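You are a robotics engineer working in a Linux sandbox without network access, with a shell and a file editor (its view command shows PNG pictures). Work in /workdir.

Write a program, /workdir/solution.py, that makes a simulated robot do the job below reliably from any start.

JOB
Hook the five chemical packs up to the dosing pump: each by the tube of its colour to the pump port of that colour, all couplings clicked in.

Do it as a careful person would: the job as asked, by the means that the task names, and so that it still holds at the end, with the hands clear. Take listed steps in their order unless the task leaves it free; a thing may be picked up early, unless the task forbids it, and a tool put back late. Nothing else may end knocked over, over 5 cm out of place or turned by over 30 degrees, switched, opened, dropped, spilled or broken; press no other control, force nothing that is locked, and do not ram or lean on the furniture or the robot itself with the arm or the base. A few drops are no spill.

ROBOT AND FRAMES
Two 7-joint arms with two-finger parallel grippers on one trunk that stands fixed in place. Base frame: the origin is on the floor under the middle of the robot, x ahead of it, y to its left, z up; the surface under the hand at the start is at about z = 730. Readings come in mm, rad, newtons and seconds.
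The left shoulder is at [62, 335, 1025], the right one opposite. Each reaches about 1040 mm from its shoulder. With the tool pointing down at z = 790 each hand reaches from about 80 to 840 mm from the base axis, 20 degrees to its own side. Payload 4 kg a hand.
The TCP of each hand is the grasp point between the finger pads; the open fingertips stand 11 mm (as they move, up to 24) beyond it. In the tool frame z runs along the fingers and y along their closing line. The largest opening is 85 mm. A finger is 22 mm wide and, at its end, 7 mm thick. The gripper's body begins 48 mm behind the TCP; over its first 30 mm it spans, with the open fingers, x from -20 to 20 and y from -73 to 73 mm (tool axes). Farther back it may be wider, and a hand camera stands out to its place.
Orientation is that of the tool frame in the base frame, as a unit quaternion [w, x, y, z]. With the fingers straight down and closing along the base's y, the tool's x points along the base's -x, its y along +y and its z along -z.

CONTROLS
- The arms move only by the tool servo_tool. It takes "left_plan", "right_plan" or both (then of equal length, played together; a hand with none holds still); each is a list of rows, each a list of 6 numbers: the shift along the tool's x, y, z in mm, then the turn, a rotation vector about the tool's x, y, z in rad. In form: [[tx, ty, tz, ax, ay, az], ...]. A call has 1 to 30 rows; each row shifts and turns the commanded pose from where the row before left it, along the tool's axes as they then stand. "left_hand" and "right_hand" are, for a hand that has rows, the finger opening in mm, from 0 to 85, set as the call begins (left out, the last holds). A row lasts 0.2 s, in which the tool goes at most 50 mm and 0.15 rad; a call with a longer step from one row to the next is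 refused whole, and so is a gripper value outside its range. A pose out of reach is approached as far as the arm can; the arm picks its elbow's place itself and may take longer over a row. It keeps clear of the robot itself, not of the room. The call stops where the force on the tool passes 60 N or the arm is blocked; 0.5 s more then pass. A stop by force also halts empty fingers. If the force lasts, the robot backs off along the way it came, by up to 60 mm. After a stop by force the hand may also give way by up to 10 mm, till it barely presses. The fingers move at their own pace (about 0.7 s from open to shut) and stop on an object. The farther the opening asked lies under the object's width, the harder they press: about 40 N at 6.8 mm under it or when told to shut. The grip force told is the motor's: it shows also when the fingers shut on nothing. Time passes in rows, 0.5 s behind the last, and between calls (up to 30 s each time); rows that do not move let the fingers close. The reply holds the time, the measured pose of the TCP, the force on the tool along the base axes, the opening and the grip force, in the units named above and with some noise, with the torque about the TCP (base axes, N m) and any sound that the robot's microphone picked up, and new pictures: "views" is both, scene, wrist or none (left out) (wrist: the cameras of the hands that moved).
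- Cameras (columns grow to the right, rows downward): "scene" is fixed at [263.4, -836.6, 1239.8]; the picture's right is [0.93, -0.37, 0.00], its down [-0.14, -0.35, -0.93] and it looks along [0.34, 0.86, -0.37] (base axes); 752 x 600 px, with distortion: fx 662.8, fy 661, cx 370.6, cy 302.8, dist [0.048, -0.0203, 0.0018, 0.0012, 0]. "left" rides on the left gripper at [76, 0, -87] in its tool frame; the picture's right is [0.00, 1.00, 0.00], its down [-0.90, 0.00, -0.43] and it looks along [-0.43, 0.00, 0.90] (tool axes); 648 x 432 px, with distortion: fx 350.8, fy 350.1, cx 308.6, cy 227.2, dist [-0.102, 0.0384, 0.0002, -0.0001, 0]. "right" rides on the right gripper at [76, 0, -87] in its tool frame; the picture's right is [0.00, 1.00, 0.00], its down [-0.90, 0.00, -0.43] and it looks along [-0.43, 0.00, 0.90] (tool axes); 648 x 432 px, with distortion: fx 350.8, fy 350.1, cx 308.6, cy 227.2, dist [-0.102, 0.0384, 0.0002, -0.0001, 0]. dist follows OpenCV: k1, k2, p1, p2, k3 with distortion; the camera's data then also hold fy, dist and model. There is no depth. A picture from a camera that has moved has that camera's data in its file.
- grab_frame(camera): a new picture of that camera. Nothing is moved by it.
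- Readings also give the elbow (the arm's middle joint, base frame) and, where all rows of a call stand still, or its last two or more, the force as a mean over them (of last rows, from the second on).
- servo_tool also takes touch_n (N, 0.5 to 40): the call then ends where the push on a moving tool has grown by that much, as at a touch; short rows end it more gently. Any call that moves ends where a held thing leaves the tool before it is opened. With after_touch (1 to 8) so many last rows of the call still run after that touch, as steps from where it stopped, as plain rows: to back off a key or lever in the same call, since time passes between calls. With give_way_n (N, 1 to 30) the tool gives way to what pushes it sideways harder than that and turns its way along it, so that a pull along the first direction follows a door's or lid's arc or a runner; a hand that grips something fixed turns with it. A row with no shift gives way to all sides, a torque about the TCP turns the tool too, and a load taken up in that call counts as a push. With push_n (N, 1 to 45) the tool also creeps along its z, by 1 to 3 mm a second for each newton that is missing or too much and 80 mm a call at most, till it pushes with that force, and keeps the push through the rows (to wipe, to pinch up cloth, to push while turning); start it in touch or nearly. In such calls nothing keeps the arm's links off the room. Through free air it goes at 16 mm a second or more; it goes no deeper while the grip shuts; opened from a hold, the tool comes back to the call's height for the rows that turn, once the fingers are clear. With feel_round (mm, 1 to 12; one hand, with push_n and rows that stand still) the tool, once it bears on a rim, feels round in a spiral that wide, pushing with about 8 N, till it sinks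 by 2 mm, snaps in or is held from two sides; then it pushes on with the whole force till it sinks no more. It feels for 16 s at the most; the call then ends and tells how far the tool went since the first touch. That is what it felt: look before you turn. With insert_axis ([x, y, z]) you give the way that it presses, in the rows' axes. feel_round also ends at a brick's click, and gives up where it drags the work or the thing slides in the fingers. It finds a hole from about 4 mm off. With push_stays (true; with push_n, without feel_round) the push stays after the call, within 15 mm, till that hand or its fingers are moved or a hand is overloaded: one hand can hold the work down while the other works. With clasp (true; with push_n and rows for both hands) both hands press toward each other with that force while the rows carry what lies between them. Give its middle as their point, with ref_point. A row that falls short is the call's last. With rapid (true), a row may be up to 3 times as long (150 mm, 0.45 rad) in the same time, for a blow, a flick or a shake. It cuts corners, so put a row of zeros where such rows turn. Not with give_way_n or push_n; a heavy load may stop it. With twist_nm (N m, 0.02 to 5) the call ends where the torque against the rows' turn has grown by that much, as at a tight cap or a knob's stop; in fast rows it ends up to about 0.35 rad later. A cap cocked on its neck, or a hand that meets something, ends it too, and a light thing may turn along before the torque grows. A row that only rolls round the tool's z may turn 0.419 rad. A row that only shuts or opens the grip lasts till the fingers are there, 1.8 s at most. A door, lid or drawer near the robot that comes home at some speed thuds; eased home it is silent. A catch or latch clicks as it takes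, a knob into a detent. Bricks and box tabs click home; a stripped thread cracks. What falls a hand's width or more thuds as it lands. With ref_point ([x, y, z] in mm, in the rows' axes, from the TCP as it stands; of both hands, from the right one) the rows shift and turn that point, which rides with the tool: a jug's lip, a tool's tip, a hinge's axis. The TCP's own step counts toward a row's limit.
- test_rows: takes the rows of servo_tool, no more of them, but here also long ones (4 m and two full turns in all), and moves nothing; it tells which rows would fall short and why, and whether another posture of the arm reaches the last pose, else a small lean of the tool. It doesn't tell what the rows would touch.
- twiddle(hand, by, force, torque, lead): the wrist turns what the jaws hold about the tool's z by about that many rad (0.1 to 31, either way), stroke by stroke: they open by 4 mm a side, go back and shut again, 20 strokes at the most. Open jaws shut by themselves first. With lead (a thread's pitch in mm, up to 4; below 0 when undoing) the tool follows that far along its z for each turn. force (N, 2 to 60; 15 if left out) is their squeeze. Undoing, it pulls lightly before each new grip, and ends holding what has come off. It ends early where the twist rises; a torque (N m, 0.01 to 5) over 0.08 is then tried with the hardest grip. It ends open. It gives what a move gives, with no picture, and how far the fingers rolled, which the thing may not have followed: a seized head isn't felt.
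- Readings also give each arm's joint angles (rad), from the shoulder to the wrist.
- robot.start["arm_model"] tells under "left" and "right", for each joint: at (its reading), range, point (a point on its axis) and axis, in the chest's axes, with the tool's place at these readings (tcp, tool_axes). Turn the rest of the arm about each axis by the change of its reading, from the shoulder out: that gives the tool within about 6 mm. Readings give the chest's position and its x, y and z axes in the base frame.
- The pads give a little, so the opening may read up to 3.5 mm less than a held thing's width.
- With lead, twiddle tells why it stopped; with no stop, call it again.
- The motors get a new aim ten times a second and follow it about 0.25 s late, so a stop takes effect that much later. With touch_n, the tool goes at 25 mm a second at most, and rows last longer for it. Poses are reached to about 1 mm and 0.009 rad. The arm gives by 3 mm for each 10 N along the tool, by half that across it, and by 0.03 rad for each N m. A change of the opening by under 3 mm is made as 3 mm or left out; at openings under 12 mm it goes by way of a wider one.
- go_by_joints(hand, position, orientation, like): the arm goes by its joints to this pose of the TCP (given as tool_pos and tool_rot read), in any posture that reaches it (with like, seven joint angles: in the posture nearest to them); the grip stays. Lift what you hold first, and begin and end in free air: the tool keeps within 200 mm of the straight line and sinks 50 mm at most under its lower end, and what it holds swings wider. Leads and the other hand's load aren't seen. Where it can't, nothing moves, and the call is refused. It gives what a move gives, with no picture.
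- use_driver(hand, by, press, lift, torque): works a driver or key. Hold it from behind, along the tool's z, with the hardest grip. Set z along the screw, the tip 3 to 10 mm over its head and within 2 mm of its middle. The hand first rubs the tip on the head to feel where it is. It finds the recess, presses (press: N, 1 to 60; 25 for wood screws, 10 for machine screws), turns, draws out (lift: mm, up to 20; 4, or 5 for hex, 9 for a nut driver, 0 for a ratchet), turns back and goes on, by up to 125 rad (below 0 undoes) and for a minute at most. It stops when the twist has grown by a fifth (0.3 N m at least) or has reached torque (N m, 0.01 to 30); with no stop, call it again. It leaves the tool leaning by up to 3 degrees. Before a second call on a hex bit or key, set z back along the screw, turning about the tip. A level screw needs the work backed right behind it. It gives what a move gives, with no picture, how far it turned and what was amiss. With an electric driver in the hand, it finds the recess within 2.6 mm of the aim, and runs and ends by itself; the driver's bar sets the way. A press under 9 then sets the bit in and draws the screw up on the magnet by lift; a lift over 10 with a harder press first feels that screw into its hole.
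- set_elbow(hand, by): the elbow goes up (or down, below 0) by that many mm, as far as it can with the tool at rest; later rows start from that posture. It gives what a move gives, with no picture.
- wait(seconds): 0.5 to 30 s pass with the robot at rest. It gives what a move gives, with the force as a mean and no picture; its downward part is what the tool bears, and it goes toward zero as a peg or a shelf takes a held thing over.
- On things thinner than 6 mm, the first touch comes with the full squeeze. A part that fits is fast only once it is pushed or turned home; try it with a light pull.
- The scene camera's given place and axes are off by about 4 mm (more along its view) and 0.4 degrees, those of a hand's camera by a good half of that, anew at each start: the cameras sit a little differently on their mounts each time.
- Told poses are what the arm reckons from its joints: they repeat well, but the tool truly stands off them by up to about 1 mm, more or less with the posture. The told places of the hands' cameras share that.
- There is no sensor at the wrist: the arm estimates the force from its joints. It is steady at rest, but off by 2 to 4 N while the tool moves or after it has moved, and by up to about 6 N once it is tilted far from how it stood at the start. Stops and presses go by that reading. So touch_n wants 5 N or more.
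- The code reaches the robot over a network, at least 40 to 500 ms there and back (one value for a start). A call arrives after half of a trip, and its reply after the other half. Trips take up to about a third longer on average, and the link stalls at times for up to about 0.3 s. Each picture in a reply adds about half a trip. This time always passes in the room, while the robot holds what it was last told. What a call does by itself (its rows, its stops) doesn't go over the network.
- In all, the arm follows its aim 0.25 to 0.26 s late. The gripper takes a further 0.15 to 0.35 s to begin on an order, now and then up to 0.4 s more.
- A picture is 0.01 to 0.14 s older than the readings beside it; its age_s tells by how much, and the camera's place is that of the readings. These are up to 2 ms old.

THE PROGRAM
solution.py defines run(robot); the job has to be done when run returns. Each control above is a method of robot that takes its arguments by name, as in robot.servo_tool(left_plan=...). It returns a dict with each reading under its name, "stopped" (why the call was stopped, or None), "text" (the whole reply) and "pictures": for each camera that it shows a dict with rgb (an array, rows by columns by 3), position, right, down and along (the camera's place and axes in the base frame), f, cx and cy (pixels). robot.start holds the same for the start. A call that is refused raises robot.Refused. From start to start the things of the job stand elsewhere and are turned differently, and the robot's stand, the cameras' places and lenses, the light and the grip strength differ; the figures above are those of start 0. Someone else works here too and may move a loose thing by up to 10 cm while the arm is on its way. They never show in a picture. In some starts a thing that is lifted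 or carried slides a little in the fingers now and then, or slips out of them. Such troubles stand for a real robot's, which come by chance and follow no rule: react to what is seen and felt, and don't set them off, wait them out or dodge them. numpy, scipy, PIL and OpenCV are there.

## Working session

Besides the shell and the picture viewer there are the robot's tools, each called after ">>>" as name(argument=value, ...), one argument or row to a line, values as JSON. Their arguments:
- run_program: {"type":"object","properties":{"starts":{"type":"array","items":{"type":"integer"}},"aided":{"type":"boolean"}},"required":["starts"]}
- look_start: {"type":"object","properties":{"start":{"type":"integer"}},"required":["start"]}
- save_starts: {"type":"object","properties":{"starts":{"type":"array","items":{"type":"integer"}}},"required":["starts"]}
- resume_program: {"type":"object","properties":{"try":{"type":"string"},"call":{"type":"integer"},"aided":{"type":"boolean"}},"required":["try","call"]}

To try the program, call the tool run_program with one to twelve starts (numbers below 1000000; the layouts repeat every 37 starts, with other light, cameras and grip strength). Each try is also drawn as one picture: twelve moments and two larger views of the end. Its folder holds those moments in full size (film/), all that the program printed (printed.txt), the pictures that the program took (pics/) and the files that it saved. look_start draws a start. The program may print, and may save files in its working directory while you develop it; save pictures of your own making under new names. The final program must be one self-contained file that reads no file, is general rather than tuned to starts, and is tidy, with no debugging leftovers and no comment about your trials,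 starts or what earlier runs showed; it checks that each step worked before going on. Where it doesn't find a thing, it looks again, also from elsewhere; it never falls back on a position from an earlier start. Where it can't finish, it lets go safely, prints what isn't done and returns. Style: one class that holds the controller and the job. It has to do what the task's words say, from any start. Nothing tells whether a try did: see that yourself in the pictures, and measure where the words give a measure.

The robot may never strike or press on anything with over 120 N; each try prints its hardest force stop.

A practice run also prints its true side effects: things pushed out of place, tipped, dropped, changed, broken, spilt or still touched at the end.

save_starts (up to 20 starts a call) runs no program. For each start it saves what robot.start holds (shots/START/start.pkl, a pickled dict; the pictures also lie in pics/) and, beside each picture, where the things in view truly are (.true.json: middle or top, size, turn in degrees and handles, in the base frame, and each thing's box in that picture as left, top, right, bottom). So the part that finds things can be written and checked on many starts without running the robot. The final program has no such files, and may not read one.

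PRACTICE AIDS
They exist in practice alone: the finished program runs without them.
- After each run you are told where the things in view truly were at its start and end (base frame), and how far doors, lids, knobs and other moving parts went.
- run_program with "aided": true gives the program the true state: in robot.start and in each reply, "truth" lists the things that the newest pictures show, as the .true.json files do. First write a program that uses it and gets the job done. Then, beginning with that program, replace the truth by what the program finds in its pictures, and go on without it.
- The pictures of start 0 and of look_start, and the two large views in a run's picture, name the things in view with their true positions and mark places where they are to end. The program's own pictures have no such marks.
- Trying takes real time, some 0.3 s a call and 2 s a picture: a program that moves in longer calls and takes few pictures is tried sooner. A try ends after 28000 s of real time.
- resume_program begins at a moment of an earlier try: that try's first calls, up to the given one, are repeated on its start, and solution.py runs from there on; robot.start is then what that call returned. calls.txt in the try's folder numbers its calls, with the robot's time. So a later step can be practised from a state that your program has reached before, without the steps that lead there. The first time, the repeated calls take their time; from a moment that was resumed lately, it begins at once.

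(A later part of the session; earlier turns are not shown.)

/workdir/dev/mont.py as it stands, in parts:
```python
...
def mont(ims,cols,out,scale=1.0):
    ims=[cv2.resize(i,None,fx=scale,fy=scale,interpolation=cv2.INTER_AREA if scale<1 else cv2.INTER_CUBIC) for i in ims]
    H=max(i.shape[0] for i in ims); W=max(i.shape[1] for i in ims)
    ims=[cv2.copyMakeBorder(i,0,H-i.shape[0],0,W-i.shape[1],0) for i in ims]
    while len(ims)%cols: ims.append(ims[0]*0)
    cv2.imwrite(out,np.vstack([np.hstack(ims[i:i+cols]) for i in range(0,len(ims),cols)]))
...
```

>>> run_program(
  starts=[1000,1001,1002,1003,1004,1005,1006,1007,1008,1009,1010,1035],
  aided=false,
)

```text
start 1000: the program ran to its end; ended at 942 s after 381 calls; force stops 0; side effects: none; picture: runs/027_start1000/film.png
truly, at the start (base frame, mm): red tube middle [470.0, 79.0, 733.0]; red coupling middle [615.0, 47.0, 737.0], turned 65.0 degrees; red coupling middle [588.0, -11.0, 737.0], turned 65.0 degrees; yellow tube middle [474.0, -289.0, 733.0]; yellow coupling middle [622.0, -305.0, 737.0], turned 72.0 degrees; yellow coupling middle [601.0, -366.0, 737.0], turned 72.0 degrees; green tube middle [426.0, 243.0, 733.0]; green coupling middle [562.0, 302.0, 737.0], turned 101.0 degrees; green coupling middle [572.0, 248.0, 737.0], turned 104.0 degrees; blue tube middle [421.0, 210.0, 739.0]; blue coupling middle [552.0, 164.0, 738.0], turned -103.0 degrees; blue coupling middle [539.0, 124.0, 737.0], turned -129.0 degrees; purple tube middle [486.0, -160.0, 733.0]; purple coupling middle [623.0, -101.0, 737.0], turned 101.0 degrees; purple coupling middle [635.0, -164.0, 737.0], turned 101.0 degrees
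truly, at the end (base frame, mm): red tube middle [552.0, 205.0, 752.0]; red coupling middle [674.0, 360.0, 775.0], turned 91.0 degrees; red coupling middle [675.0, 50.0, 775.0], turned 89.0 degrees; yellow tube middle [552.0, 106.0, 756.0]; yellow coupling middle [675.0, 265.0, 775.0], turned 90.0 degrees; yellow coupling middle [675.0, -49.0, 775.0], turned 89.0 degrees; green tube middle [553.0, 10.0, 751.0]; green coupling middle [675.0, 166.0, 775.0], turned 91.0 degrees; green coupling middle [675.0, -149.0, 775.0], turned 88.0 degrees; blue tube middle [570.0, -130.0, 760.0]; blue coupling middle [674.0, -1.0, 774.0], turned -88.0 degrees; blue coupling middle [674.0, -269.0, 775.0], turned -94.0 degrees; purple tube middle [545.0, -235.0, 753.0]; purple coupling middle [675.0, -100.0, 775.0], turned 90.0 degrees; purple coupling middle [675.0, -369.0, 774.0], turned 90.0 degrees; hub spacer middle [556.0, 535.0, 750.0], turned -90.0 degrees
truly, parts that move: waffle iron lid turns from 0 (shut) to 100 (open) degrees: 100 at the start, 100 to 100 on the way, 100 at the end

start 1001: the program ran to its end; ended at 1015 s after 462 calls; force stops 0; side effects: none; picture: runs/027_start1001/film.png
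truly, at the start (base frame, mm): red tube middle [395.0, -81.0, 733.0]; red coupling middle [537.0, -125.0, 737.0], turned 60.0 degrees; red coupling middle [505.0, -180.0, 737.0], turned 60.0 degrees; yellow tube middle [331.0, -393.0, 733.0]; yellow coupling middle [456.0, -312.0, 737.0], turned 110.0 degrees; yellow coupling middle [478.0, -373.0, 737.0], turned 109.0 degrees; green tube middle [423.0, 255.0, 733.0]; green coupling middle [572.0, 263.0, 737.0], turned 81.0 degrees; green coupling middle [561.0, 200.0, 737.0], turned 81.0 degrees; blue tube middle [374.0, 90.0, 733.0]; blue coupling middle [523.0, 89.0, 737.0], turned 77.0 degrees; blue coupling middle [508.0, 27.0, 737.0], turned 77.0 degrees; purple tube middle [397.0, -304.0, 735.0]; purple coupling middle [533.0, -235.0, 737.0], turned 108.0 degrees; purple coupling middle [544.0, -309.0, 737.0], turned 101.0 degrees; delimer pack middle [692.0, 70.0, 810.0], turned -90.0 degrees
truly, at the end (base frame, mm): red tube middle [503.0, 106.0, 752.0]; red coupling middle [624.0, 265.0, 774.0], turned 91.0 degrees; red coupling middle [624.0, -54.0, 775.0], turned 88.0 degrees; yellow tube middle [503.0, 5.0, 755.0]; yellow coupling middle [625.0, 165.0, 775.0], turned 90.0 degrees; yellow coupling middle [625.0, -155.0, 775.0], turned 90.0 degrees; green tube middle [505.0, -92.0, 753.0]; green coupling middle [625.0, 69.0, 775.0], turned 92.0 degrees; green coupling middle [625.0, -254.0, 775.0], turned 89.0 degrees; blue tube middle [495.0, -237.0, 752.0]; blue coupling middle [625.0, -105.0, 775.0], turned 91.0 degrees; blue coupling middle [625.0, -369.0, 775.0], turned 89.0 degrees; purple tube middle [494.0, -334.0, 751.0]; purple coupling middle [625.0, -205.0, 775.0], turned 91.0 degrees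; purple coupling middle [625.0, -465.0, 775.0], turned 89.0 degrees; hub spacer middle [506.0, 435.0, 750.0], turned -90.0 degrees
truly, parts that move: waffle iron lid turns from 0 (shut) to 100 (open) degrees: 100 at the start, 100 to 100 on the way, 100 at the end
Trying again: the coupling is harder to get at than it seemed

start 1002: the program ran to its end; ended at 774 s after 375 calls; force stops 0; side effects: none; picture: runs/027_start1002/film.png
truly, at the start (base frame, mm): red tube middle [455.0, 53.0, 733.0]; red coupling middle [607.0, 39.0, 737.0], turned 63.0 degrees; red coupling middle [578.0, -18.0, 737.0], turned 63.0 degrees; yellow tube middle [455.0, -276.0, 733.0]; yellow coupling middle [602.0, -295.0, 737.0], turned 70.0 degrees; yellow coupling middle [581.0, -355.0, 737.0], turned 70.0 degrees; green tube middle [479.0, 328.0, 733.0]; green coupling middle [625.0, 302.0, 737.0], turned 67.0 degrees; green coupling middle [601.0, 243.0, 737.0], turned 67.0 degrees; blue tube middle [414.0, 165.0, 733.0]; blue coupling middle [558.0, 132.0, 737.0], turned 65.0 degrees; blue coupling middle [531.0, 74.0, 737.0], turned 65.0 degrees; purple tube middle [455.0, -110.0, 733.0]; purple coupling middle [603.0, -119.0, 737.0], turned 74.0 degrees; purple coupling middle [586.0, -181.0, 737.0], turned 74.0 degrees; delimer pack middle [742.0, 170.0, 810.0], turned -90.0 degrees
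truly, at the end (base frame, mm): red tube middle [554.0, 194.0, 751.0]; red coupling middle [674.0, 360.0, 774.0], turned 91.0 degrees; red coupling middle [675.0, 45.0, 775.0], turned 89.0 degrees; yellow tube middle [580.0, 105.0, 764.0]; yellow coupling middle [675.0, -54.0, 775.0], turned 88.0 degrees; yellow coupling middle [675.0, 265.0, 775.0], turned 91.0 degrees; green tube middle [555.0, 7.0, 753.0]; green coupling middle [675.0, 170.0, 775.0], turned 92.0 degrees; green coupling middle [675.0, -155.0, 775.0], turned 89.0 degrees; blue tube middle [545.0, -137.0, 752.0]; blue coupling middle [675.0, -5.0, 775.0], turned 91.0 degrees; blue coupling middle [675.0, -270.0, 775.0], turned 89.0 degrees; purple tube middle [544.0, -236.0, 751.0]; purple coupling middle [675.0, -105.0, 775.0], turned 91.0 degrees; purple coupling middle [675.0, -364.0, 775.0], turned 89.0 degrees; hub spacer middle [556.0, 535.0, 750.0], turned -90.0 degrees
truly, parts that move: waffle iron lid turns from 0 (shut) to 100 (open) degrees: 100 at the start, 100 to 100 on the way, 100 at the end

start 1003: the program ran to its end; ended at 1066 s after 469 calls; force stops 0; side effects: none; picture: runs/027_start1003/film.png
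truly, at the start (base frame, mm): red tube middle [509.0, -62.0, 736.0]; red coupling middle [650.0, -95.0, 738.0], turned -101.0 degrees; red coupling middle [624.0, -142.0, 739.0], turned -129.0 degrees; yellow tube middle [425.0, -314.0, 733.0]; yellow coupling middle [558.0, -249.0, 737.0], turned 104.0 degrees; yellow coupling middle [573.0, -311.0, 737.0], turned 104.0 degrees; green tube middle [545.0, 300.0, 733.0]; green coupling middle [687.0, 257.0, 737.0], turned 61.0 degrees; green coupling middle [656.0, 201.0, 737.0], turned 61.0 degrees; blue tube middle [509.0, 6.0, 738.0]; blue coupling middle [620.0, 112.0, 737.0], turned 124.0 degrees; blue coupling middle [641.0, 54.0, 738.0], turned 125.0 degrees; purple tube middle [527.0, -208.0, 735.0]; purple coupling middle [670.0, -247.0, 737.0], turned 60.0 degrees; purple coupling middle [638.0, -302.0, 737.0], turned 60.0 degrees; delimer pack middle [792.0, 70.0, 810.0], turned -90.0 degrees
truly, at the end (base frame, mm): red tube middle [602.0, 94.0, 758.0]; red coupling middle [714.0, 259.0, 775.0], turned -87.0 degrees; red coupling middle [724.0, -41.0, 774.0], turned 90.0 degrees; yellow tube middle [599.0, 11.0, 754.0]; yellow coupling middle [724.0, 164.0, 775.0], turned 93.0 degrees; yellow coupling middle [722.0, -140.0, 775.0], turned 87.0 degrees; green tube middle [602.0, -87.0, 757.0]; green coupling middle [725.0, -241.0, 775.0], turned -90.0 degrees; green coupling middle [725.0, 70.0, 774.0], turned -90.0 degrees; blue tube middle [623.0, -227.0, 758.0]; blue coupling middle [725.0, -92.0, 775.0], turned -87.0 degrees; blue coupling middle [725.0, -360.0, 775.0], turned -92.0 degrees; purple tube middle [628.0, -329.0, 759.0]; purple coupling middle [725.0, -192.0, 775.0], turned -87.0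 degrees; purple coupling middle [725.0, -464.0, 775.0], turned -92.0 degrees; thumb nut middle [529.0, 442.0, 750.0], turned 90.0 degrees
truly, parts that move: waffle iron lid turns from 0 (shut) to 100 (open) degrees: 100 at the start, 100 to 100 on the way, 100 at the end
The arm keeps its posture: it found no way there; nothing moved
Trying again: the tube is caught
Trying again: another tube is between the fingers

start 1004: the program ran to its end; ended at 981 s after 399 calls; force stops 0; side effects: none; picture: runs/027_start1004/film.png
truly, at the start (base frame, mm): red tube middle [484.0, -12.0, 733.0]; red coupling middle [633.0, -17.0, 737.0], turned 75.0 degrees; red coupling middle [615.0, -79.0, 737.0], turned 75.0 degrees; yellow tube middle [394.0, -318.0, 733.0]; yellow coupling middle [532.0, -263.0, 737.0], turned 99.0 degrees; yellow coupling middle [543.0, -326.0, 737.0], turned 99.0 degrees; green tube middle [434.0, 253.0, 733.0]; green coupling middle [573.0, 307.0, 737.0], turned 99.0 degrees; green coupling middle [583.0, 244.0, 737.0], turned 99.0 degrees; blue tube middle [390.0, 80.0, 733.0]; blue coupling middle [525.0, 138.0, 737.0], turned 102.0 degrees; blue coupling middle [538.0, 75.0, 737.0], turned 98.0 degrees; purple tube middle [475.0, -161.0, 733.0]; purple coupling middle [619.0, -125.0, 737.0], turned 92.0 degrees; purple coupling middle [621.0, -189.0, 737.0], turned 92.0 degrees; delimer pack middle [742.0, 170.0, 810.0], turned -90.0 degrees
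truly, at the end (base frame, mm): red tube middle [551.0, 207.0, 751.0]; red coupling middle [674.0, 360.0, 775.0], turned 92.0 degrees; red coupling middle [675.0, 58.0, 775.0], turned 89.0 degrees; yellow tube middle [577.0, 111.0, 764.0]; yellow coupling middle [675.0, -42.0, 775.0], turned 89.0 degrees; yellow coupling middle [675.0, 265.0, 775.0], turned 91.0 degrees; green tube middle [552.0, 14.0, 753.0]; green coupling middle [675.0, 170.0, 775.0], turned 91.0 degrees; green coupling middle [675.0, -142.0, 775.0], turned 89.0 degrees; blue tube middle [545.0, -125.0, 752.0]; blue coupling middle [675.0, 8.0, 775.0], turned 91.0 degrees; blue coupling middle [675.0, -258.0, 775.0], turned 90.0 degrees; purple tube middle [546.0, -229.0, 751.0]; purple coupling middle [675.0, -93.0, 775.0], turned 91.0 degrees; purple coupling middle [675.0, -365.0, 775.0], turned 90.0 degrees; rinse jet middle [395.0, 530.0, 746.0], turned 90.0 degrees
truly, parts that move: waffle iron lid turns from 0 (shut) to 100 (open) degrees: 100 at the start, 100 to 100 on the way, 100 at the end

start 1005: the program ran to its end; ended at 942 s after 418 calls; force stops 0; side effects: none; picture: runs/027_start1005/film.png
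truly, at the start (base frame, mm): red tube middle [451.0, 21.0, 733.0]; red coupling middle [597.0, 48.0, 737.0], turned 88.0 degrees; red coupling middle [594.0, -16.0, 737.0], turned 88.0 degrees; yellow tube middle [495.0, -259.0, 733.0]; yellow coupling middle [623.0, -184.0, 737.0], turned 108.0 degrees; yellow coupling middle [643.0, -245.0, 737.0], turned 108.0 degrees; green tube middle [430.0, 312.0, 735.0]; green coupling middle [538.0, 402.0, 737.0], turned 112.0 degrees; green coupling middle [581.0, 349.0, 738.0], turned 113.0 degrees; blue tube middle [479.0, 250.0, 735.0]; blue coupling middle [626.0, 224.0, 737.0], turned 68.0 degrees; blue coupling middle [601.0, 168.0, 737.0], turned 67.0 degrees; purple tube middle [468.0, -91.0, 733.0]; purple coupling middle [611.0, -53.0, 737.0], turned 93.0 degrees; purple coupling middle [614.0, -117.0, 737.0], turned 93.0 degrees; delimer pack middle [742.0, 220.0, 810.0], turned -90.0 degrees
truly, at the end (base frame, mm): red tube middle [552.0, 257.0, 752.0]; red coupling middle [675.0, 413.0, 775.0], turned 91.0 degrees; red coupling middle [675.0, 101.0, 775.0], turned 89.0 degrees; yellow tube middle [553.0, 157.0, 751.0]; yellow coupling middle [674.0, 314.0, 775.0], turned 92.0 degrees; yellow coupling middle [675.0, 1.0, 775.0], turned 89.0 degrees; green tube middle [553.0, 60.0, 755.0]; green coupling middle [675.0, 220.0, 775.0], turned 91.0 degrees; green coupling middle [675.0, -99.0, 775.0], turned 90.0 degrees; blue tube middle [571.0, -85.0, 759.0]; blue coupling middle [675.0, -219.0, 775.0], turned 89.0 degrees; blue coupling middle [675.0, 50.0, 775.0], turned 92.0 degrees; purple tube middle [545.0, -183.0, 751.0]; purple coupling middle [675.0, -50.0, 775.0], turned 91.0 degrees; purple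 coupling middle [675.0, -315.0, 775.0], turned 90.0 degrees; hub spacer middle [556.0, 585.0, 750.0], turned -90.0 degrees
truly, parts that move: waffle iron lid turns from 0 (shut) to 100 (open) degrees: 100 at the start, 100 to 100 on the way, 100 at the end

start 1006: the program ran to its end; ended at 952 s after 417 calls; force stops 0; side effects: none; picture: runs/027_start1006/film.png
truly, at the start (base frame, mm): red tube middle [481.0, 36.0, 733.0]; red coupling middle [627.0, 66.0, 737.0], turned 89.0 degrees; red coupling middle [626.0, 2.0, 737.0], turned 89.0 degrees; yellow tube middle [425.0, -231.0, 733.0]; yellow coupling middle [573.0, -248.0, 737.0], turned 71.0 degrees; yellow coupling middle [552.0, -309.0, 737.0], turned 71.0 degrees; green tube middle [437.0, 364.0, 733.0]; green coupling middle [585.0, 360.0, 737.0], turned 76.0 degrees; green coupling middle [570.0, 298.0, 737.0], turned 76.0 degrees; blue tube middle [494.0, 188.0, 733.0]; blue coupling middle [634.0, 236.0, 737.0], turned 97.0 degrees; blue coupling middle [642.0, 172.0, 737.0], turned 97.0 degrees; purple tube middle [432.0, -73.0, 733.0]; purple coupling middle [579.0, -92.0, 737.0], turned 71.0 degrees; purple coupling middle [558.0, -152.0, 737.0], turned 71.0 degrees; rinse aid pack middle [742.0, -270.0, 810.0], turned -90.0 degrees
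truly, at the end (base frame, mm): red tube middle [552.0, 206.0, 753.0]; red coupling middle [674.0, 361.0, 775.0], turned 92.0 degrees; red coupling middle [675.0, 50.0, 775.0], turned 90.0 degrees; yellow tube middle [553.0, 106.0, 750.0]; yellow coupling middle [674.0, 265.0, 775.0], turned 92.0 degrees; yellow coupling middle [675.0, -49.0, 775.0], turned 89.0 degrees; green tube middle [553.0, 9.0, 754.0]; green coupling middle [674.0, 170.0, 775.0], turned 92.0 degrees; green coupling middle [675.0, -149.0, 775.0], turned 89.0 degrees; blue tube middle [545.0, -134.0, 752.0]; blue coupling middle [675.0, 0.0, 775.0], turned 91.0 degrees; blue coupling middle [675.0, -270.0, 774.0], turned 89.0 degrees; purple tube middle [545.0, -235.0, 751.0]; purple coupling middle [675.0, -100.0, 774.0], turned 92.0 degrees; purple coupling middle [675.0, -368.0, 775.0], turned 90.0 degrees; rinse jet middle [395.0, 530.0, 746.0], turned 90.0 degrees
truly, parts that move: waffle iron lid turns from 0 (shut) to 100 (open) degrees: 100 at the start, 100 to 100 on the way, 100 at the end
Trying again: the port is not to be seen

start 1007: the program ran to its end; ended at 913 s after 439 calls; force stops 0; side effects: none; picture: runs/027_start1007/film.png
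truly, at the start (base frame, mm): red tube middle [405.0, 128.0, 733.0]; red coupling middle [553.0, 124.0, 737.0], turned 76.0 degrees; red coupling middle [538.0, 62.0, 737.0], turned 76.0 degrees; yellow tube middle [314.0, -136.0, 733.0]; yellow coupling middle [445.0, -65.0, 737.0], turned 106.0 degrees; yellow coupling middle [462.0, -126.0, 737.0], turned 106.0 degrees; green tube middle [362.0, 383.0, 735.0]; green coupling middle [503.0, 405.0, 737.0], turned 91.0 degrees; green coupling middle [508.0, 382.0, 738.0], turned 94.0 degrees; blue tube middle [384.0, 315.0, 733.0]; blue coupling middle [513.0, 244.0, 737.0], turned 48.0 degrees; blue coupling middle [481.0, 206.0, 737.0], turned 56.0 degrees; purple tube middle [380.0, -33.0, 734.0]; purple coupling middle [528.0, -13.0, 737.0], turned 79.0 degrees; purple coupling middle [515.0, -76.0, 737.0], turned 79.0 degrees; dosing pump middle [674.0, 42.0, 815.0], turned -90.0 degrees
truly, at the end (base frame, mm): red tube middle [504.0, 302.0, 753.0]; red coupling middle [624.0, 464.0, 775.0], turned 92.0 degrees; red coupling middle [625.0, 142.0, 775.0], turned 89.0 degrees; yellow tube middle [504.0, 202.0, 756.0]; yellow coupling middle [625.0, 365.0, 775.0], turned 90.0 degrees; yellow coupling middle [625.0, 41.0, 775.0], turned 89.0 degrees; green tube middle [503.0, 100.0, 751.0]; green coupling middle [624.0, 258.0, 775.0], turned 92.0 degrees; green coupling middle [625.0, -58.0, 775.0], turned 89.0 degrees; blue tube middle [494.0, -38.0, 753.0]; blue coupling middle [625.0, 91.0, 775.0], turned 91.0 degrees; blue coupling middle [625.0, -169.0, 775.0], turned 89.0 degrees; purple tube middle [494.0, -147.0, 751.0]; purple coupling middle [625.0, -9.0, 775.0], turned 91.0 degrees; purple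 coupling middle [625.0, -265.0, 775.0], turned 89.0 degrees; hub spacer middle [506.0, 635.0, 750.0], turned -90.0 degrees
truly, parts that move: waffle iron lid turns from 0 (shut) to 100 (open) degrees: 100 at the start, 100 to 100 on the way, 100 at the end; dough press lever turns from 0 (shut) to 66 (open) degrees: -0 at the start, -0 to -0 on the way, -0 at the end
Trying again: the fingers do not hold what they should

start 1008: the program ran to its end; ended at 897 s after 435 calls; force stops 0; side effects: none; picture: runs/027_start1008/film.png
truly, at the start (base frame, mm): red tube middle [440.0, -8.0, 734.0]; red coupling middle [587.0, 16.0, 737.0], turned 90.0 degrees; red coupling middle [583.0, -34.0, 737.0], turned 92.0 degrees; yellow tube middle [470.0, -271.0, 733.0]; yellow coupling middle [618.0, -273.0, 737.0], turned 77.0 degrees; yellow coupling middle [603.0, -335.0, 737.0], turned 77.0 degrees; green tube middle [487.0, 339.0, 733.0]; green coupling middle [634.0, 323.0, 737.0], turned 71.0 degrees; green coupling middle [614.0, 262.0, 737.0], turned 71.0 degrees; blue tube middle [481.0, 175.0, 733.0]; blue coupling middle [621.0, 126.0, 737.0], turned 58.0 degrees; blue coupling middle [588.0, 72.0, 737.0], turned 58.0 degrees; purple tube middle [414.0, -74.0, 735.0]; purple coupling middle [537.0, -130.0, 738.0], turned 50.0 degrees; purple coupling middle [543.0, -155.0, 737.0], turned 65.0 degrees; delimer pack middle [736.0, 160.0, 810.0], turned -87.0 degrees
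truly, at the end (base frame, mm): red tube middle [555.0, 210.0, 757.0]; red coupling middle [674.0, 47.0, 775.0], turned -91.0 degrees; red coupling middle [675.0, 367.0, 775.0], turned -90.0 degrees; yellow tube middle [554.0, 106.0, 750.0]; yellow coupling middle [674.0, 265.0, 775.0], turned 92.0 degrees; yellow coupling middle [674.0, -53.0, 775.0], turned 88.0 degrees; green tube middle [552.0, 7.0, 755.0]; green coupling middle [674.0, 159.0, 775.0], turned 92.0 degrees; green coupling middle [674.0, -153.0, 775.0], turned 86.0 degrees; blue tube middle [541.0, -125.0, 752.0]; blue coupling middle [674.0, -4.0, 775.0], turned 92.0 degrees; blue coupling middle [671.0, -255.0, 775.0], turned 84.0 degrees; purple tube middle [544.0, -235.0, 751.0]; purple coupling middle [674.0, -104.0, 774.0], turned 92.0 degrees; purple coupling middle [675.0, -364.0, 775.0], turned 89.0 degrees; hub spacer middle [556.0, 535.0, 750.0], turned -90.0 degrees
truly, parts that move: waffle iron lid turns from 0 (shut) to 100 (open) degrees: 100 at the start, 100 to 100 on the way, 100 at the end
Trying again: the tube is caught

start 1009: the program ran to its end; ended at 942 s after 395 calls; force stops 0; side effects: none; picture: runs/027_start1009/film.png
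truly, at the start (base frame, mm): red tube middle [498.0, 16.0, 733.0]; red coupling middle [647.0, 18.0, 737.0], turned 79.0 degrees; red coupling middle [634.0, -44.0, 737.0], turned 79.0 degrees; yellow tube middle [463.0, -292.0, 735.0]; yellow coupling middle [606.0, -310.0, 737.0], turned 73.0 degrees; yellow coupling middle [599.0, -353.0, 737.0], turned 74.0 degrees; green tube middle [442.0, 161.0, 735.0]; green coupling middle [552.0, 258.0, 737.0], turned 124.0 degrees; green coupling middle [562.0, 238.0, 738.0], turned 131.0 degrees; blue tube middle [487.0, 119.0, 733.0]; blue coupling middle [631.0, 155.0, 737.0], turned 92.0 degrees; blue coupling middle [632.0, 90.0, 737.0], turned 92.0 degrees; purple tube middle [528.0, -231.0, 735.0]; purple coupling middle [667.0, -175.0, 737.0], turned 99.0 degrees; purple coupling middle [676.0, -239.0, 737.0], turned 99.0 degrees
truly, at the end (base frame, mm): red tube middle [602.0, 157.0, 751.0]; red coupling middle [724.0, 313.0, 775.0], turned 91.0 degrees; red coupling middle [724.0, 1.0, 774.0], turned 87.0 degrees; yellow tube middle [602.0, 56.0, 755.0]; yellow coupling middle [725.0, 215.0, 775.0], turned 90.0 degrees; yellow coupling middle [725.0, -99.0, 775.0], turned 90.0 degrees; green tube middle [603.0, -42.0, 754.0]; green coupling middle [725.0, 120.0, 775.0], turned 91.0 degrees; green coupling middle [725.0, -199.0, 775.0], turned 88.0 degrees; blue tube middle [595.0, -183.0, 752.0]; blue coupling middle [725.0, -50.0, 775.0], turned 91.0 degrees; blue coupling middle [725.0, -319.0, 775.0], turned 88.0 degrees; purple tube middle [595.0, -282.0, 751.0]; purple coupling middle [725.0, -150.0, 775.0], turned 91.0 degrees; purple coupling middle [725.0, -414.0, 775.0], turned 89.0 degrees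; nozzle board middle [484.0, 530.0, 740.0], turned -90.0 degrees
truly, parts that move: waffle iron lid turns from 0 (shut) to 100 (open) degrees: 100 at the start, 100 to 100 on the way, 100 at the end

start 1010: the program ran to its end; ended at 957 s after 434 calls; force stops 0; side effects: none; picture: runs/027_start1010/film.png
truly, at the start (base frame, mm): red tube middle [432.0, -35.0, 734.0]; red coupling middle [574.0, -14.0, 737.0], turned 89.0 degrees; red coupling middle [573.0, -78.0, 737.0], turned 89.0 degrees; yellow tube middle [368.0, -206.0, 733.0]; yellow coupling middle [515.0, -228.0, 737.0], turned 69.0 degrees; yellow coupling middle [492.0, -288.0, 737.0], turned 69.0 degrees; green tube middle [375.0, 179.0, 736.0]; green coupling middle [480.0, 283.0, 738.0], turned 122.0 degrees; green coupling middle [515.0, 229.0, 739.0], turned 122.0 degrees; blue tube middle [396.0, 179.0, 736.0]; blue coupling middle [532.0, 121.0, 737.0], turned 56.0 degrees; blue coupling middle [489.0, 61.0, 738.0], turned 49.0 degrees; purple tube middle [365.0, -60.0, 733.0]; purple coupling middle [513.0, -68.0, 737.0], turned 74.0 degrees; purple coupling middle [496.0, -130.0, 737.0], turned 74.0 degrees; delimer pack middle [681.0, 167.0, 810.0], turned -91.0 degrees
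truly, at the end (base frame, mm): red tube middle [500.0, 217.0, 753.0]; red coupling middle [625.0, 365.0, 775.0], turned 90.0 degrees; red coupling middle [625.0, 69.0, 775.0], turned 89.0 degrees; yellow tube middle [498.0, 117.0, 752.0]; yellow coupling middle [624.0, 264.0, 775.0], turned 92.0 degrees; yellow coupling middle [624.0, -31.0, 775.0], turned 87.0 degrees; green tube middle [498.0, 19.0, 751.0]; green coupling middle [624.0, 166.0, 775.0], turned 93.0 degrees; green coupling middle [623.0, -131.0, 774.0], turned 87.0 degrees; blue tube middle [499.0, -127.0, 757.0]; blue coupling middle [625.0, -270.0, 775.0], turned -90.0 degrees; blue coupling middle [625.0, 18.0, 775.0], turned -90.0 degrees; purple tube middle [497.0, -223.0, 751.0]; purple coupling middle [625.0, -82.0, 775.0], turned 91.0 degrees; purple coupling middle [625.0, -364.0, 774.0], turned 89.0 degrees; hub spacer middle [506.0, 535.0, 750.0], turned -90.0 degrees
truly, parts that move: waffle iron lid turns from 0 (shut) to 100 (open) degrees: 100 at the start, 100 to 100 on the way, 100 at the end

start 1035: the program ran to its end; ended at 1643 s after 724 calls; force stops 0; side effects: none; picture: runs/027_start1035/film.png
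truly, at the start (base frame, mm): red tube middle [395.0, 36.0, 733.0]; red coupling middle [540.0, 6.0, 737.0], turned 66.0 degrees; red coupling middle [514.0, -52.0, 737.0], turned 66.0 degrees; yellow tube middle [405.0, -295.0, 733.0]; yellow coupling middle [547.0, -252.0, 737.0], turned 94.0 degrees; yellow coupling middle [552.0, -316.0, 737.0], turned 94.0 degrees; green tube middle [389.0, 236.0, 735.0]; green coupling middle [502.0, 341.0, 737.0], turned 122.0 degrees; green coupling middle [544.0, 237.0, 737.0], turned 102.0 degrees; blue tube middle [367.0, 223.0, 737.0]; blue coupling middle [467.0, 116.0, 738.0], turned 32.0 degrees; blue coupling middle [426.0, 88.0, 738.0], turned 33.0 degrees; purple tube middle [398.0, -115.0, 733.0]; purple coupling middle [544.0, -138.0, 737.0], turned 69.0 degrees; purple coupling middle [521.0, -198.0, 737.0], turned 69.0 degrees; rinse aid pack middle [688.0, -266.0, 810.0], turned -93.0 degrees
truly, at the end (base frame, mm): red tube middle [509.0, 176.0, 757.0]; red coupling middle [624.0, 359.0, 775.0], turned 94.0 degrees; red coupling middle [623.0, 49.0, 774.0], turned 93.0 degrees; yellow tube middle [479.0, -34.0, 752.0]; yellow coupling middle [542.0, 139.0, 775.0], turned 149.0 degrees; yellow coupling middle [625.0, -50.0, 775.0], turned 91.0 degrees; green tube middle [458.0, -29.0, 778.0]; green coupling middle [526.0, 47.0, 752.0], turned 85.0 degrees; green coupling middle [625.0, -150.0, 775.0], turned -89.0 degrees; blue tube middle [518.0, -49.0, 756.0]; blue coupling middle [622.0, 1.0, 775.0], turned 91.0 degrees; blue coupling middle [616.0, -237.0, 775.0], turned 69.0 degrees; purple tube middle [495.0, -234.0, 750.0]; purple coupling middle [625.0, -100.0, 775.0], turned 92.0 degrees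; purple coupling middle [625.0, -364.0, 775.0], turned 89.0 degrees; sanitizer pack middle [693.0, -365.0, 810.0], turned -90.0 degrees
truly, parts that move: waffle iron lid turns from 0 (shut) to 100 (open) degrees: 100 at the start, 100 to 100 on the way, 100 at the end
Trying again: the coupling has turned in the fingers
Trying again: the tube is caught
Trying again: the fingers do not hold what they should
Trying again: the fingers do not hold what they should
Trying again: the coupling has turned in the fingers
Trying again: the coupling is not where it was
Trying again: the coupling is not where it was
Trying again: the coupling is not where it was
Trying again: the coupling is not where it was
Trying again: the coupling is not where it was
Trying again: the coupling is not where it was
Trying again: the coupling is not where it was
Trying again: the coupling is not where it was
Trying again: the coupling is not where it was
Trying again: the coupling is not where it was
Not done: the green tube is not plugged into the pack.
```

View /workdir/runs/027_start1035/film.png

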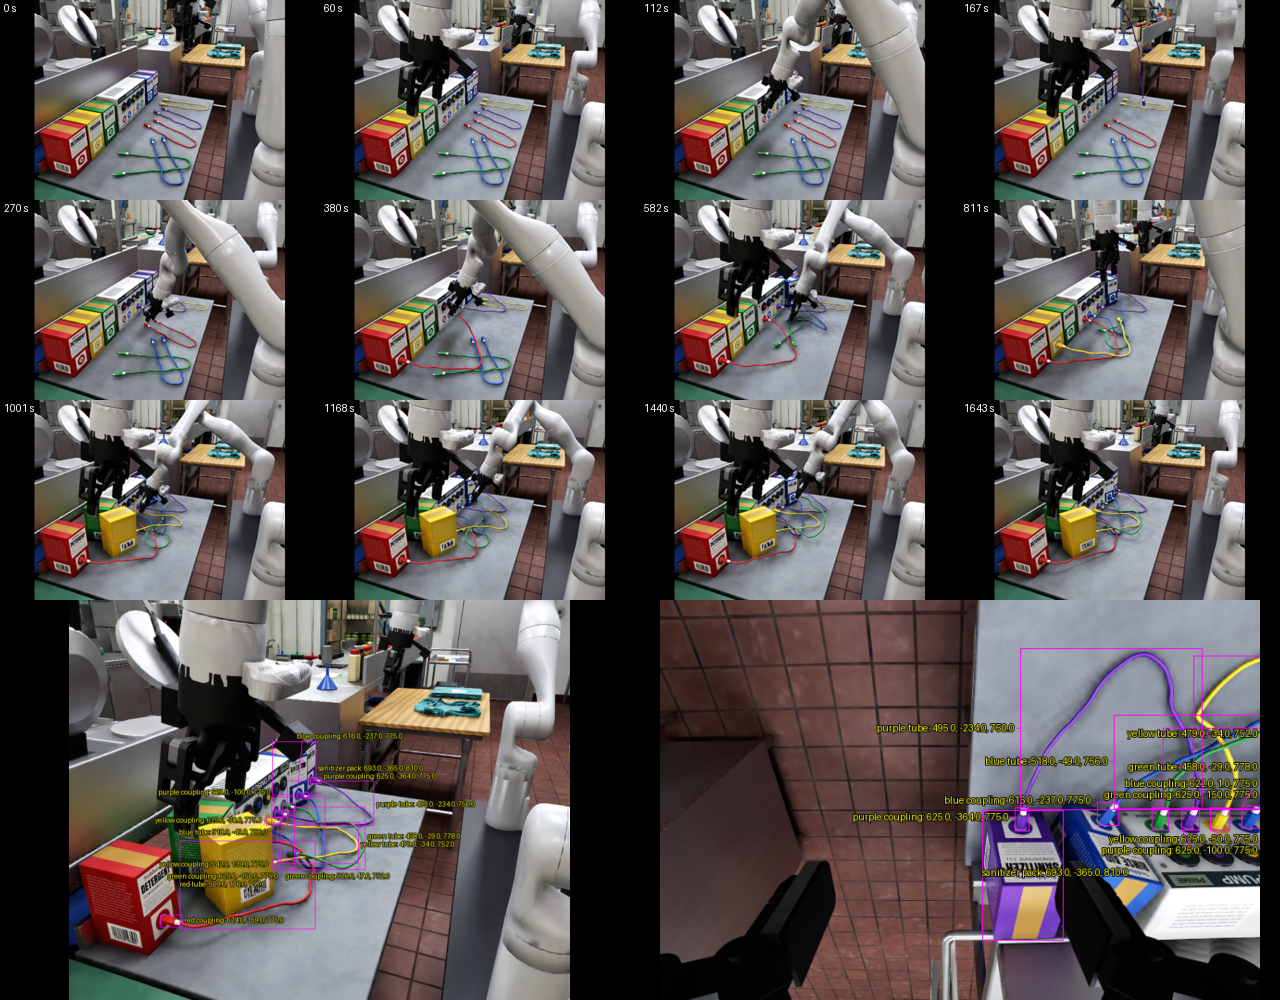

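```bash
cd /workdir; ls runs/027_start1035 runs/027_start1035/film; ls runs/027_start1035/pics | grep -c png; ls runs/027_start1035/pics | grep png | tr '\n' ' ' | cut -c1-1500; sed -n 1,3p runs/027_start1035/calls.txt; cat dev/mont.py
```

```text
runs/027_start1035:
calls.txt
film
film.png
pics
printed.txt
solution.py

runs/027_start1035/film:
00_0s.png
01_60s.png
02_112s.png
03_167s.png
04_270s.png
05_380s.png
06_582s.png
07_811s.png
08_1001s.png
09_1168s.png
10_1440s.png
11_1643s.png
166
000_left.png 000_right.png 000_scene.png 009_left.png 011_left.png 014_left.png 017_left.png 019_left.png 023_right.png 025_right.png 028_right.png 030_right.png 033_right.png 070_left.png 072_right.png 076_right.png 078_right.png 083_right.png 094_right.png 097_right.png 107_right.png 109_left.png 114_right.png 116_right.png 121_right.png 125_right.png 128_right.png 138_right.png 140_left.png 143_left.png 146_left.png 150_left.png 167_left.png 169_left.png 179_left.png 181_right.png 186_left.png 188_left.png 192_left.png 197_left.png 199_left.png 209_left.png 211_right.png 214_right.png 216_right.png 221_right.png 237_right.png 239_right.png 249_right.png 251_left.png 255_left.png 261_left.png 274_left.png 276_right.png 279_right.png 281_right.png 287_right.png 291_right.png 293_right.png 302_right.png 305_left.png 308_left.png 310_left.png 314_left.png 330_left.png 342_left.png 344_right.png 347_left.png 349_left.png 354_left.png 369_left.png 371_left.png 380_left.png 383_right.png 387_right.png 392_right.png 406_right.png 408_left.png 412_right.png 417_right.png 429_right.png 431_left.png 434_right.png 440_right.png 452_right.png 454_left.png 457_right.png 459_right.png 463_right.png 467_right.png 469_right.png 483_left.png 485_right.png 488_right.png 490_right.png 502_right.png 504_left.png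 507_right.png 512_right.png 524_right.png 526_left.png 530_right.png 532_right.png 536_right.png 540_right.png 542_right.png 550_right.png 562_left.png 564_right.png 567_right.png 569_
1 5.4 s servo_tool
2 20.6 s go_by_joints
3 23.4 s servo_tool
import sys,pickle,cv2,numpy as np
def mont(ims,cols,out,scale=1.0):
    ims=[cv2.resize(i,None,fx=scale,fy=scale,interpolation=cv2.INTER_AREA if scale<1 else cv2.INTER_CUBIC) for i in ims]
    H=max(i.shape[0] for i in ims); W=max(i.shape[1] for i in ims)
    ims=[cv2.copyMakeBorder(i,0,H-i.shape[0],0,W-i.shape[1],0) for i in ims]
    while len(ims)%cols: ims.append(ims[0]*0)
    cv2.imwrite(out,np.vstack([np.hstack(ims[i:i+cols]) for i in range(0,len(ims),cols)]))
def up(e):
    im=np.ascontiguousarray((e['pic']['rgb'] if 'rgb' in e['pic'] else cv2.imdecode(e['pic']['jpg'],1))[:,:,::-1])
    return im if e['cam']=='scene' else np.ascontiguousarray(im[::-1,::-1])
if __name__=='__main__':
    L=pickle.load(open(sys.argv[1]+'/log.pkl','rb')); idx=eval(sys.argv[2]); cols=int(sys.argv[3]); sc=float(sys.argv[4])
    ims=[]
    for i in idx:
        im=up(L[i]).copy()
        if len(sys.argv)>5:
            x0,y0,x1,y1=eval(sys.argv[5]); im=im[y0:y1,x0:x1].copy()
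        cv2.putText(im,f"{i} {L[i]['tag']}",(3,14),0,0.45,(255,0,255),1); ims.append(im)
    mont(ims,cols,'/workdir/v/a.png',sc)
```

```bash
cd /workdir && cat > dev/pm.py <<'E'
import sys,glob,os,cv2,numpy as np,json
sys.path.insert(0,'/workdir/dev'); from mont import mont
run,lo,hi,cols,sc=sys.argv[1],int(sys.argv[2]),int(sys.argv[3]),int(sys.argv[4]),float(sys.argv[5])
T={int(l.split()[0]):l.split()[1] for l in open(f'/workdir/runs/{run}/calls.txt') if l.split()[0].isdigit()}
ims=[]
for f in sorted(glob.glob(f'/workdir/runs/{run}/pics/*.png')):
    n=int(os.path.basename(f).split('_')[0])
    if lo<=n<=hi:
        im=cv2.imread(f); im=np.ascontiguousarray(im[::-1,::-1]) if 'scene' not in f else im
        cv2.putText(im,f"{os.path.basename(f)[:-4]} {T.get(n,'')}s",(3,24),0,0.8,(255,0,255),2); ims.append(im)
mont(ims,cols,'/workdir/v/a.png',sc); print(len(ims))
E
python3 dev/pm.py 027_start1035 330 470 5 0.6; sed -n '378,470p' runs/027_start1035/calls.txt | awk '{printf "%s:%s:%s ", $1,$2,substr($4,1,2)}'
```

```text
27
378:919.0:se 379:919.3:gr 380:922.6:se 381:922.9:gr 382:928.5:se 383:930.6:se 384:930.9:gr 385:933.2:se 386:934.4:se 387:936.9:se 388:937.9:se 389:939.9:se 390:940.3:gr 391:942.9:se 392:946.6:se 393:949.9:se 394:952.9:se 395:955.6:se 396:957.4:se 397:958.6:se 398:960.8:se 399:962.9:se 400:965.0:se 401:965.3:gr 402:968.6:se 403:968.9:gr 404:974.3:se 405:976.4:se 406:976.8:gr 407:979.8:se 408:980.2:gr 409:981.7:se 410:983.9:se 411:985.9:se 412:986.2:gr 413:990.3:se 414:993.7:se 415:995.6:se 416:996.0:gr 417:999.0:se 418:999.3:gr 419:1000.9:se 420:1002.3:se 421:1007.5:se 422:1008.9:se 423:1011.5:se 424:1015.0:se 425:1017.0:se 426:1018.2:se 427:1020.4:se 428:1021.8:se 429:1024.8:se 430:1027.4:se 431:1027.7:gr 432:1029.6:se 433:1029.9:gr 434:1034.4:se 435:1037.0:se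 436:1037.3:gr 437:1041.8:se 438:1042.1:gr 439:1043.8:se 440:1046.1:se 441:1047.1:se 442:1049.3:se 443:1052.4:se 444:1053.6:se 445:1055.6:se 446:1057.2:se 447:1060.5:se 448:1062.7:se 449:1063.0:gr 450:1065.7:se 451:1066.0:gr 452:1070.9:se 453:1073.1:se 454:1073.5:gr 455:1078.2:se 456:1079.4:se 457:1081.6:se 458:1083.6:se 459:1083.9:gr 460:1086.6:se 461:1090.3:se 462:1093.5:se 463:1096.3:se 464:1098.9:se 465:1101.1:se 466:1102.3:se 467:1104.3:se 468:1106.3:se 469:1109.5:se 470:1109.8:gr 
```

View /workdir/v/a.png

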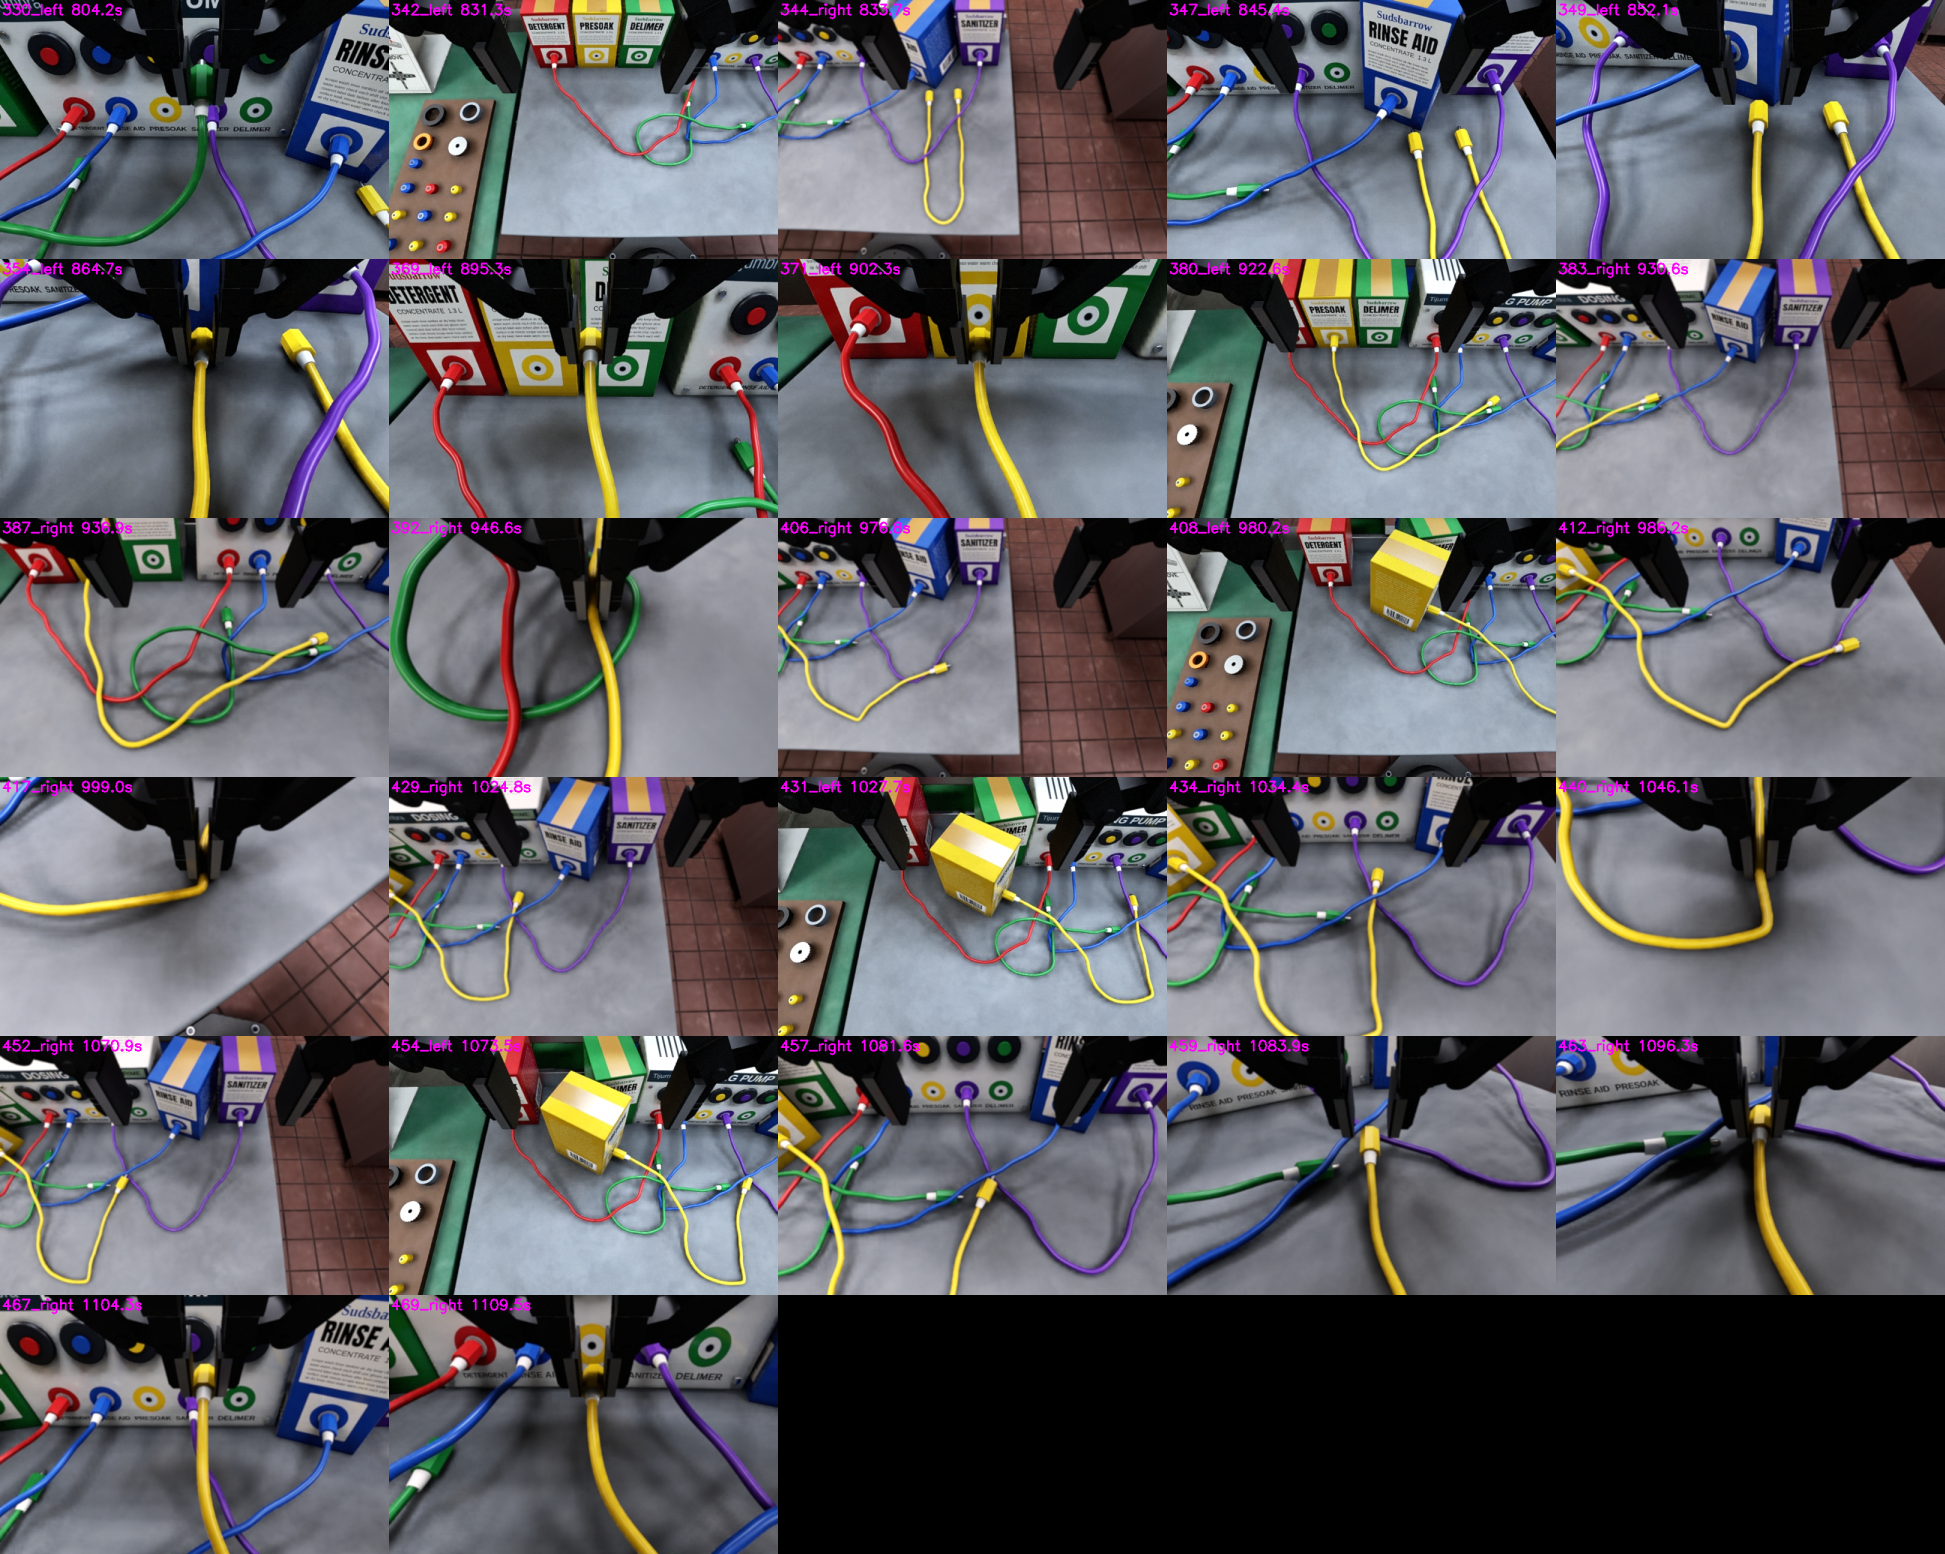

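```bash
cd /workdir && python3 dev/pm.py 027_start1035 209 329 5 0.55 && cp v/a.png v/b.png && python3 dev/pm.py 027_start1035 483 600 5 0.55
```

```text
23
27
```

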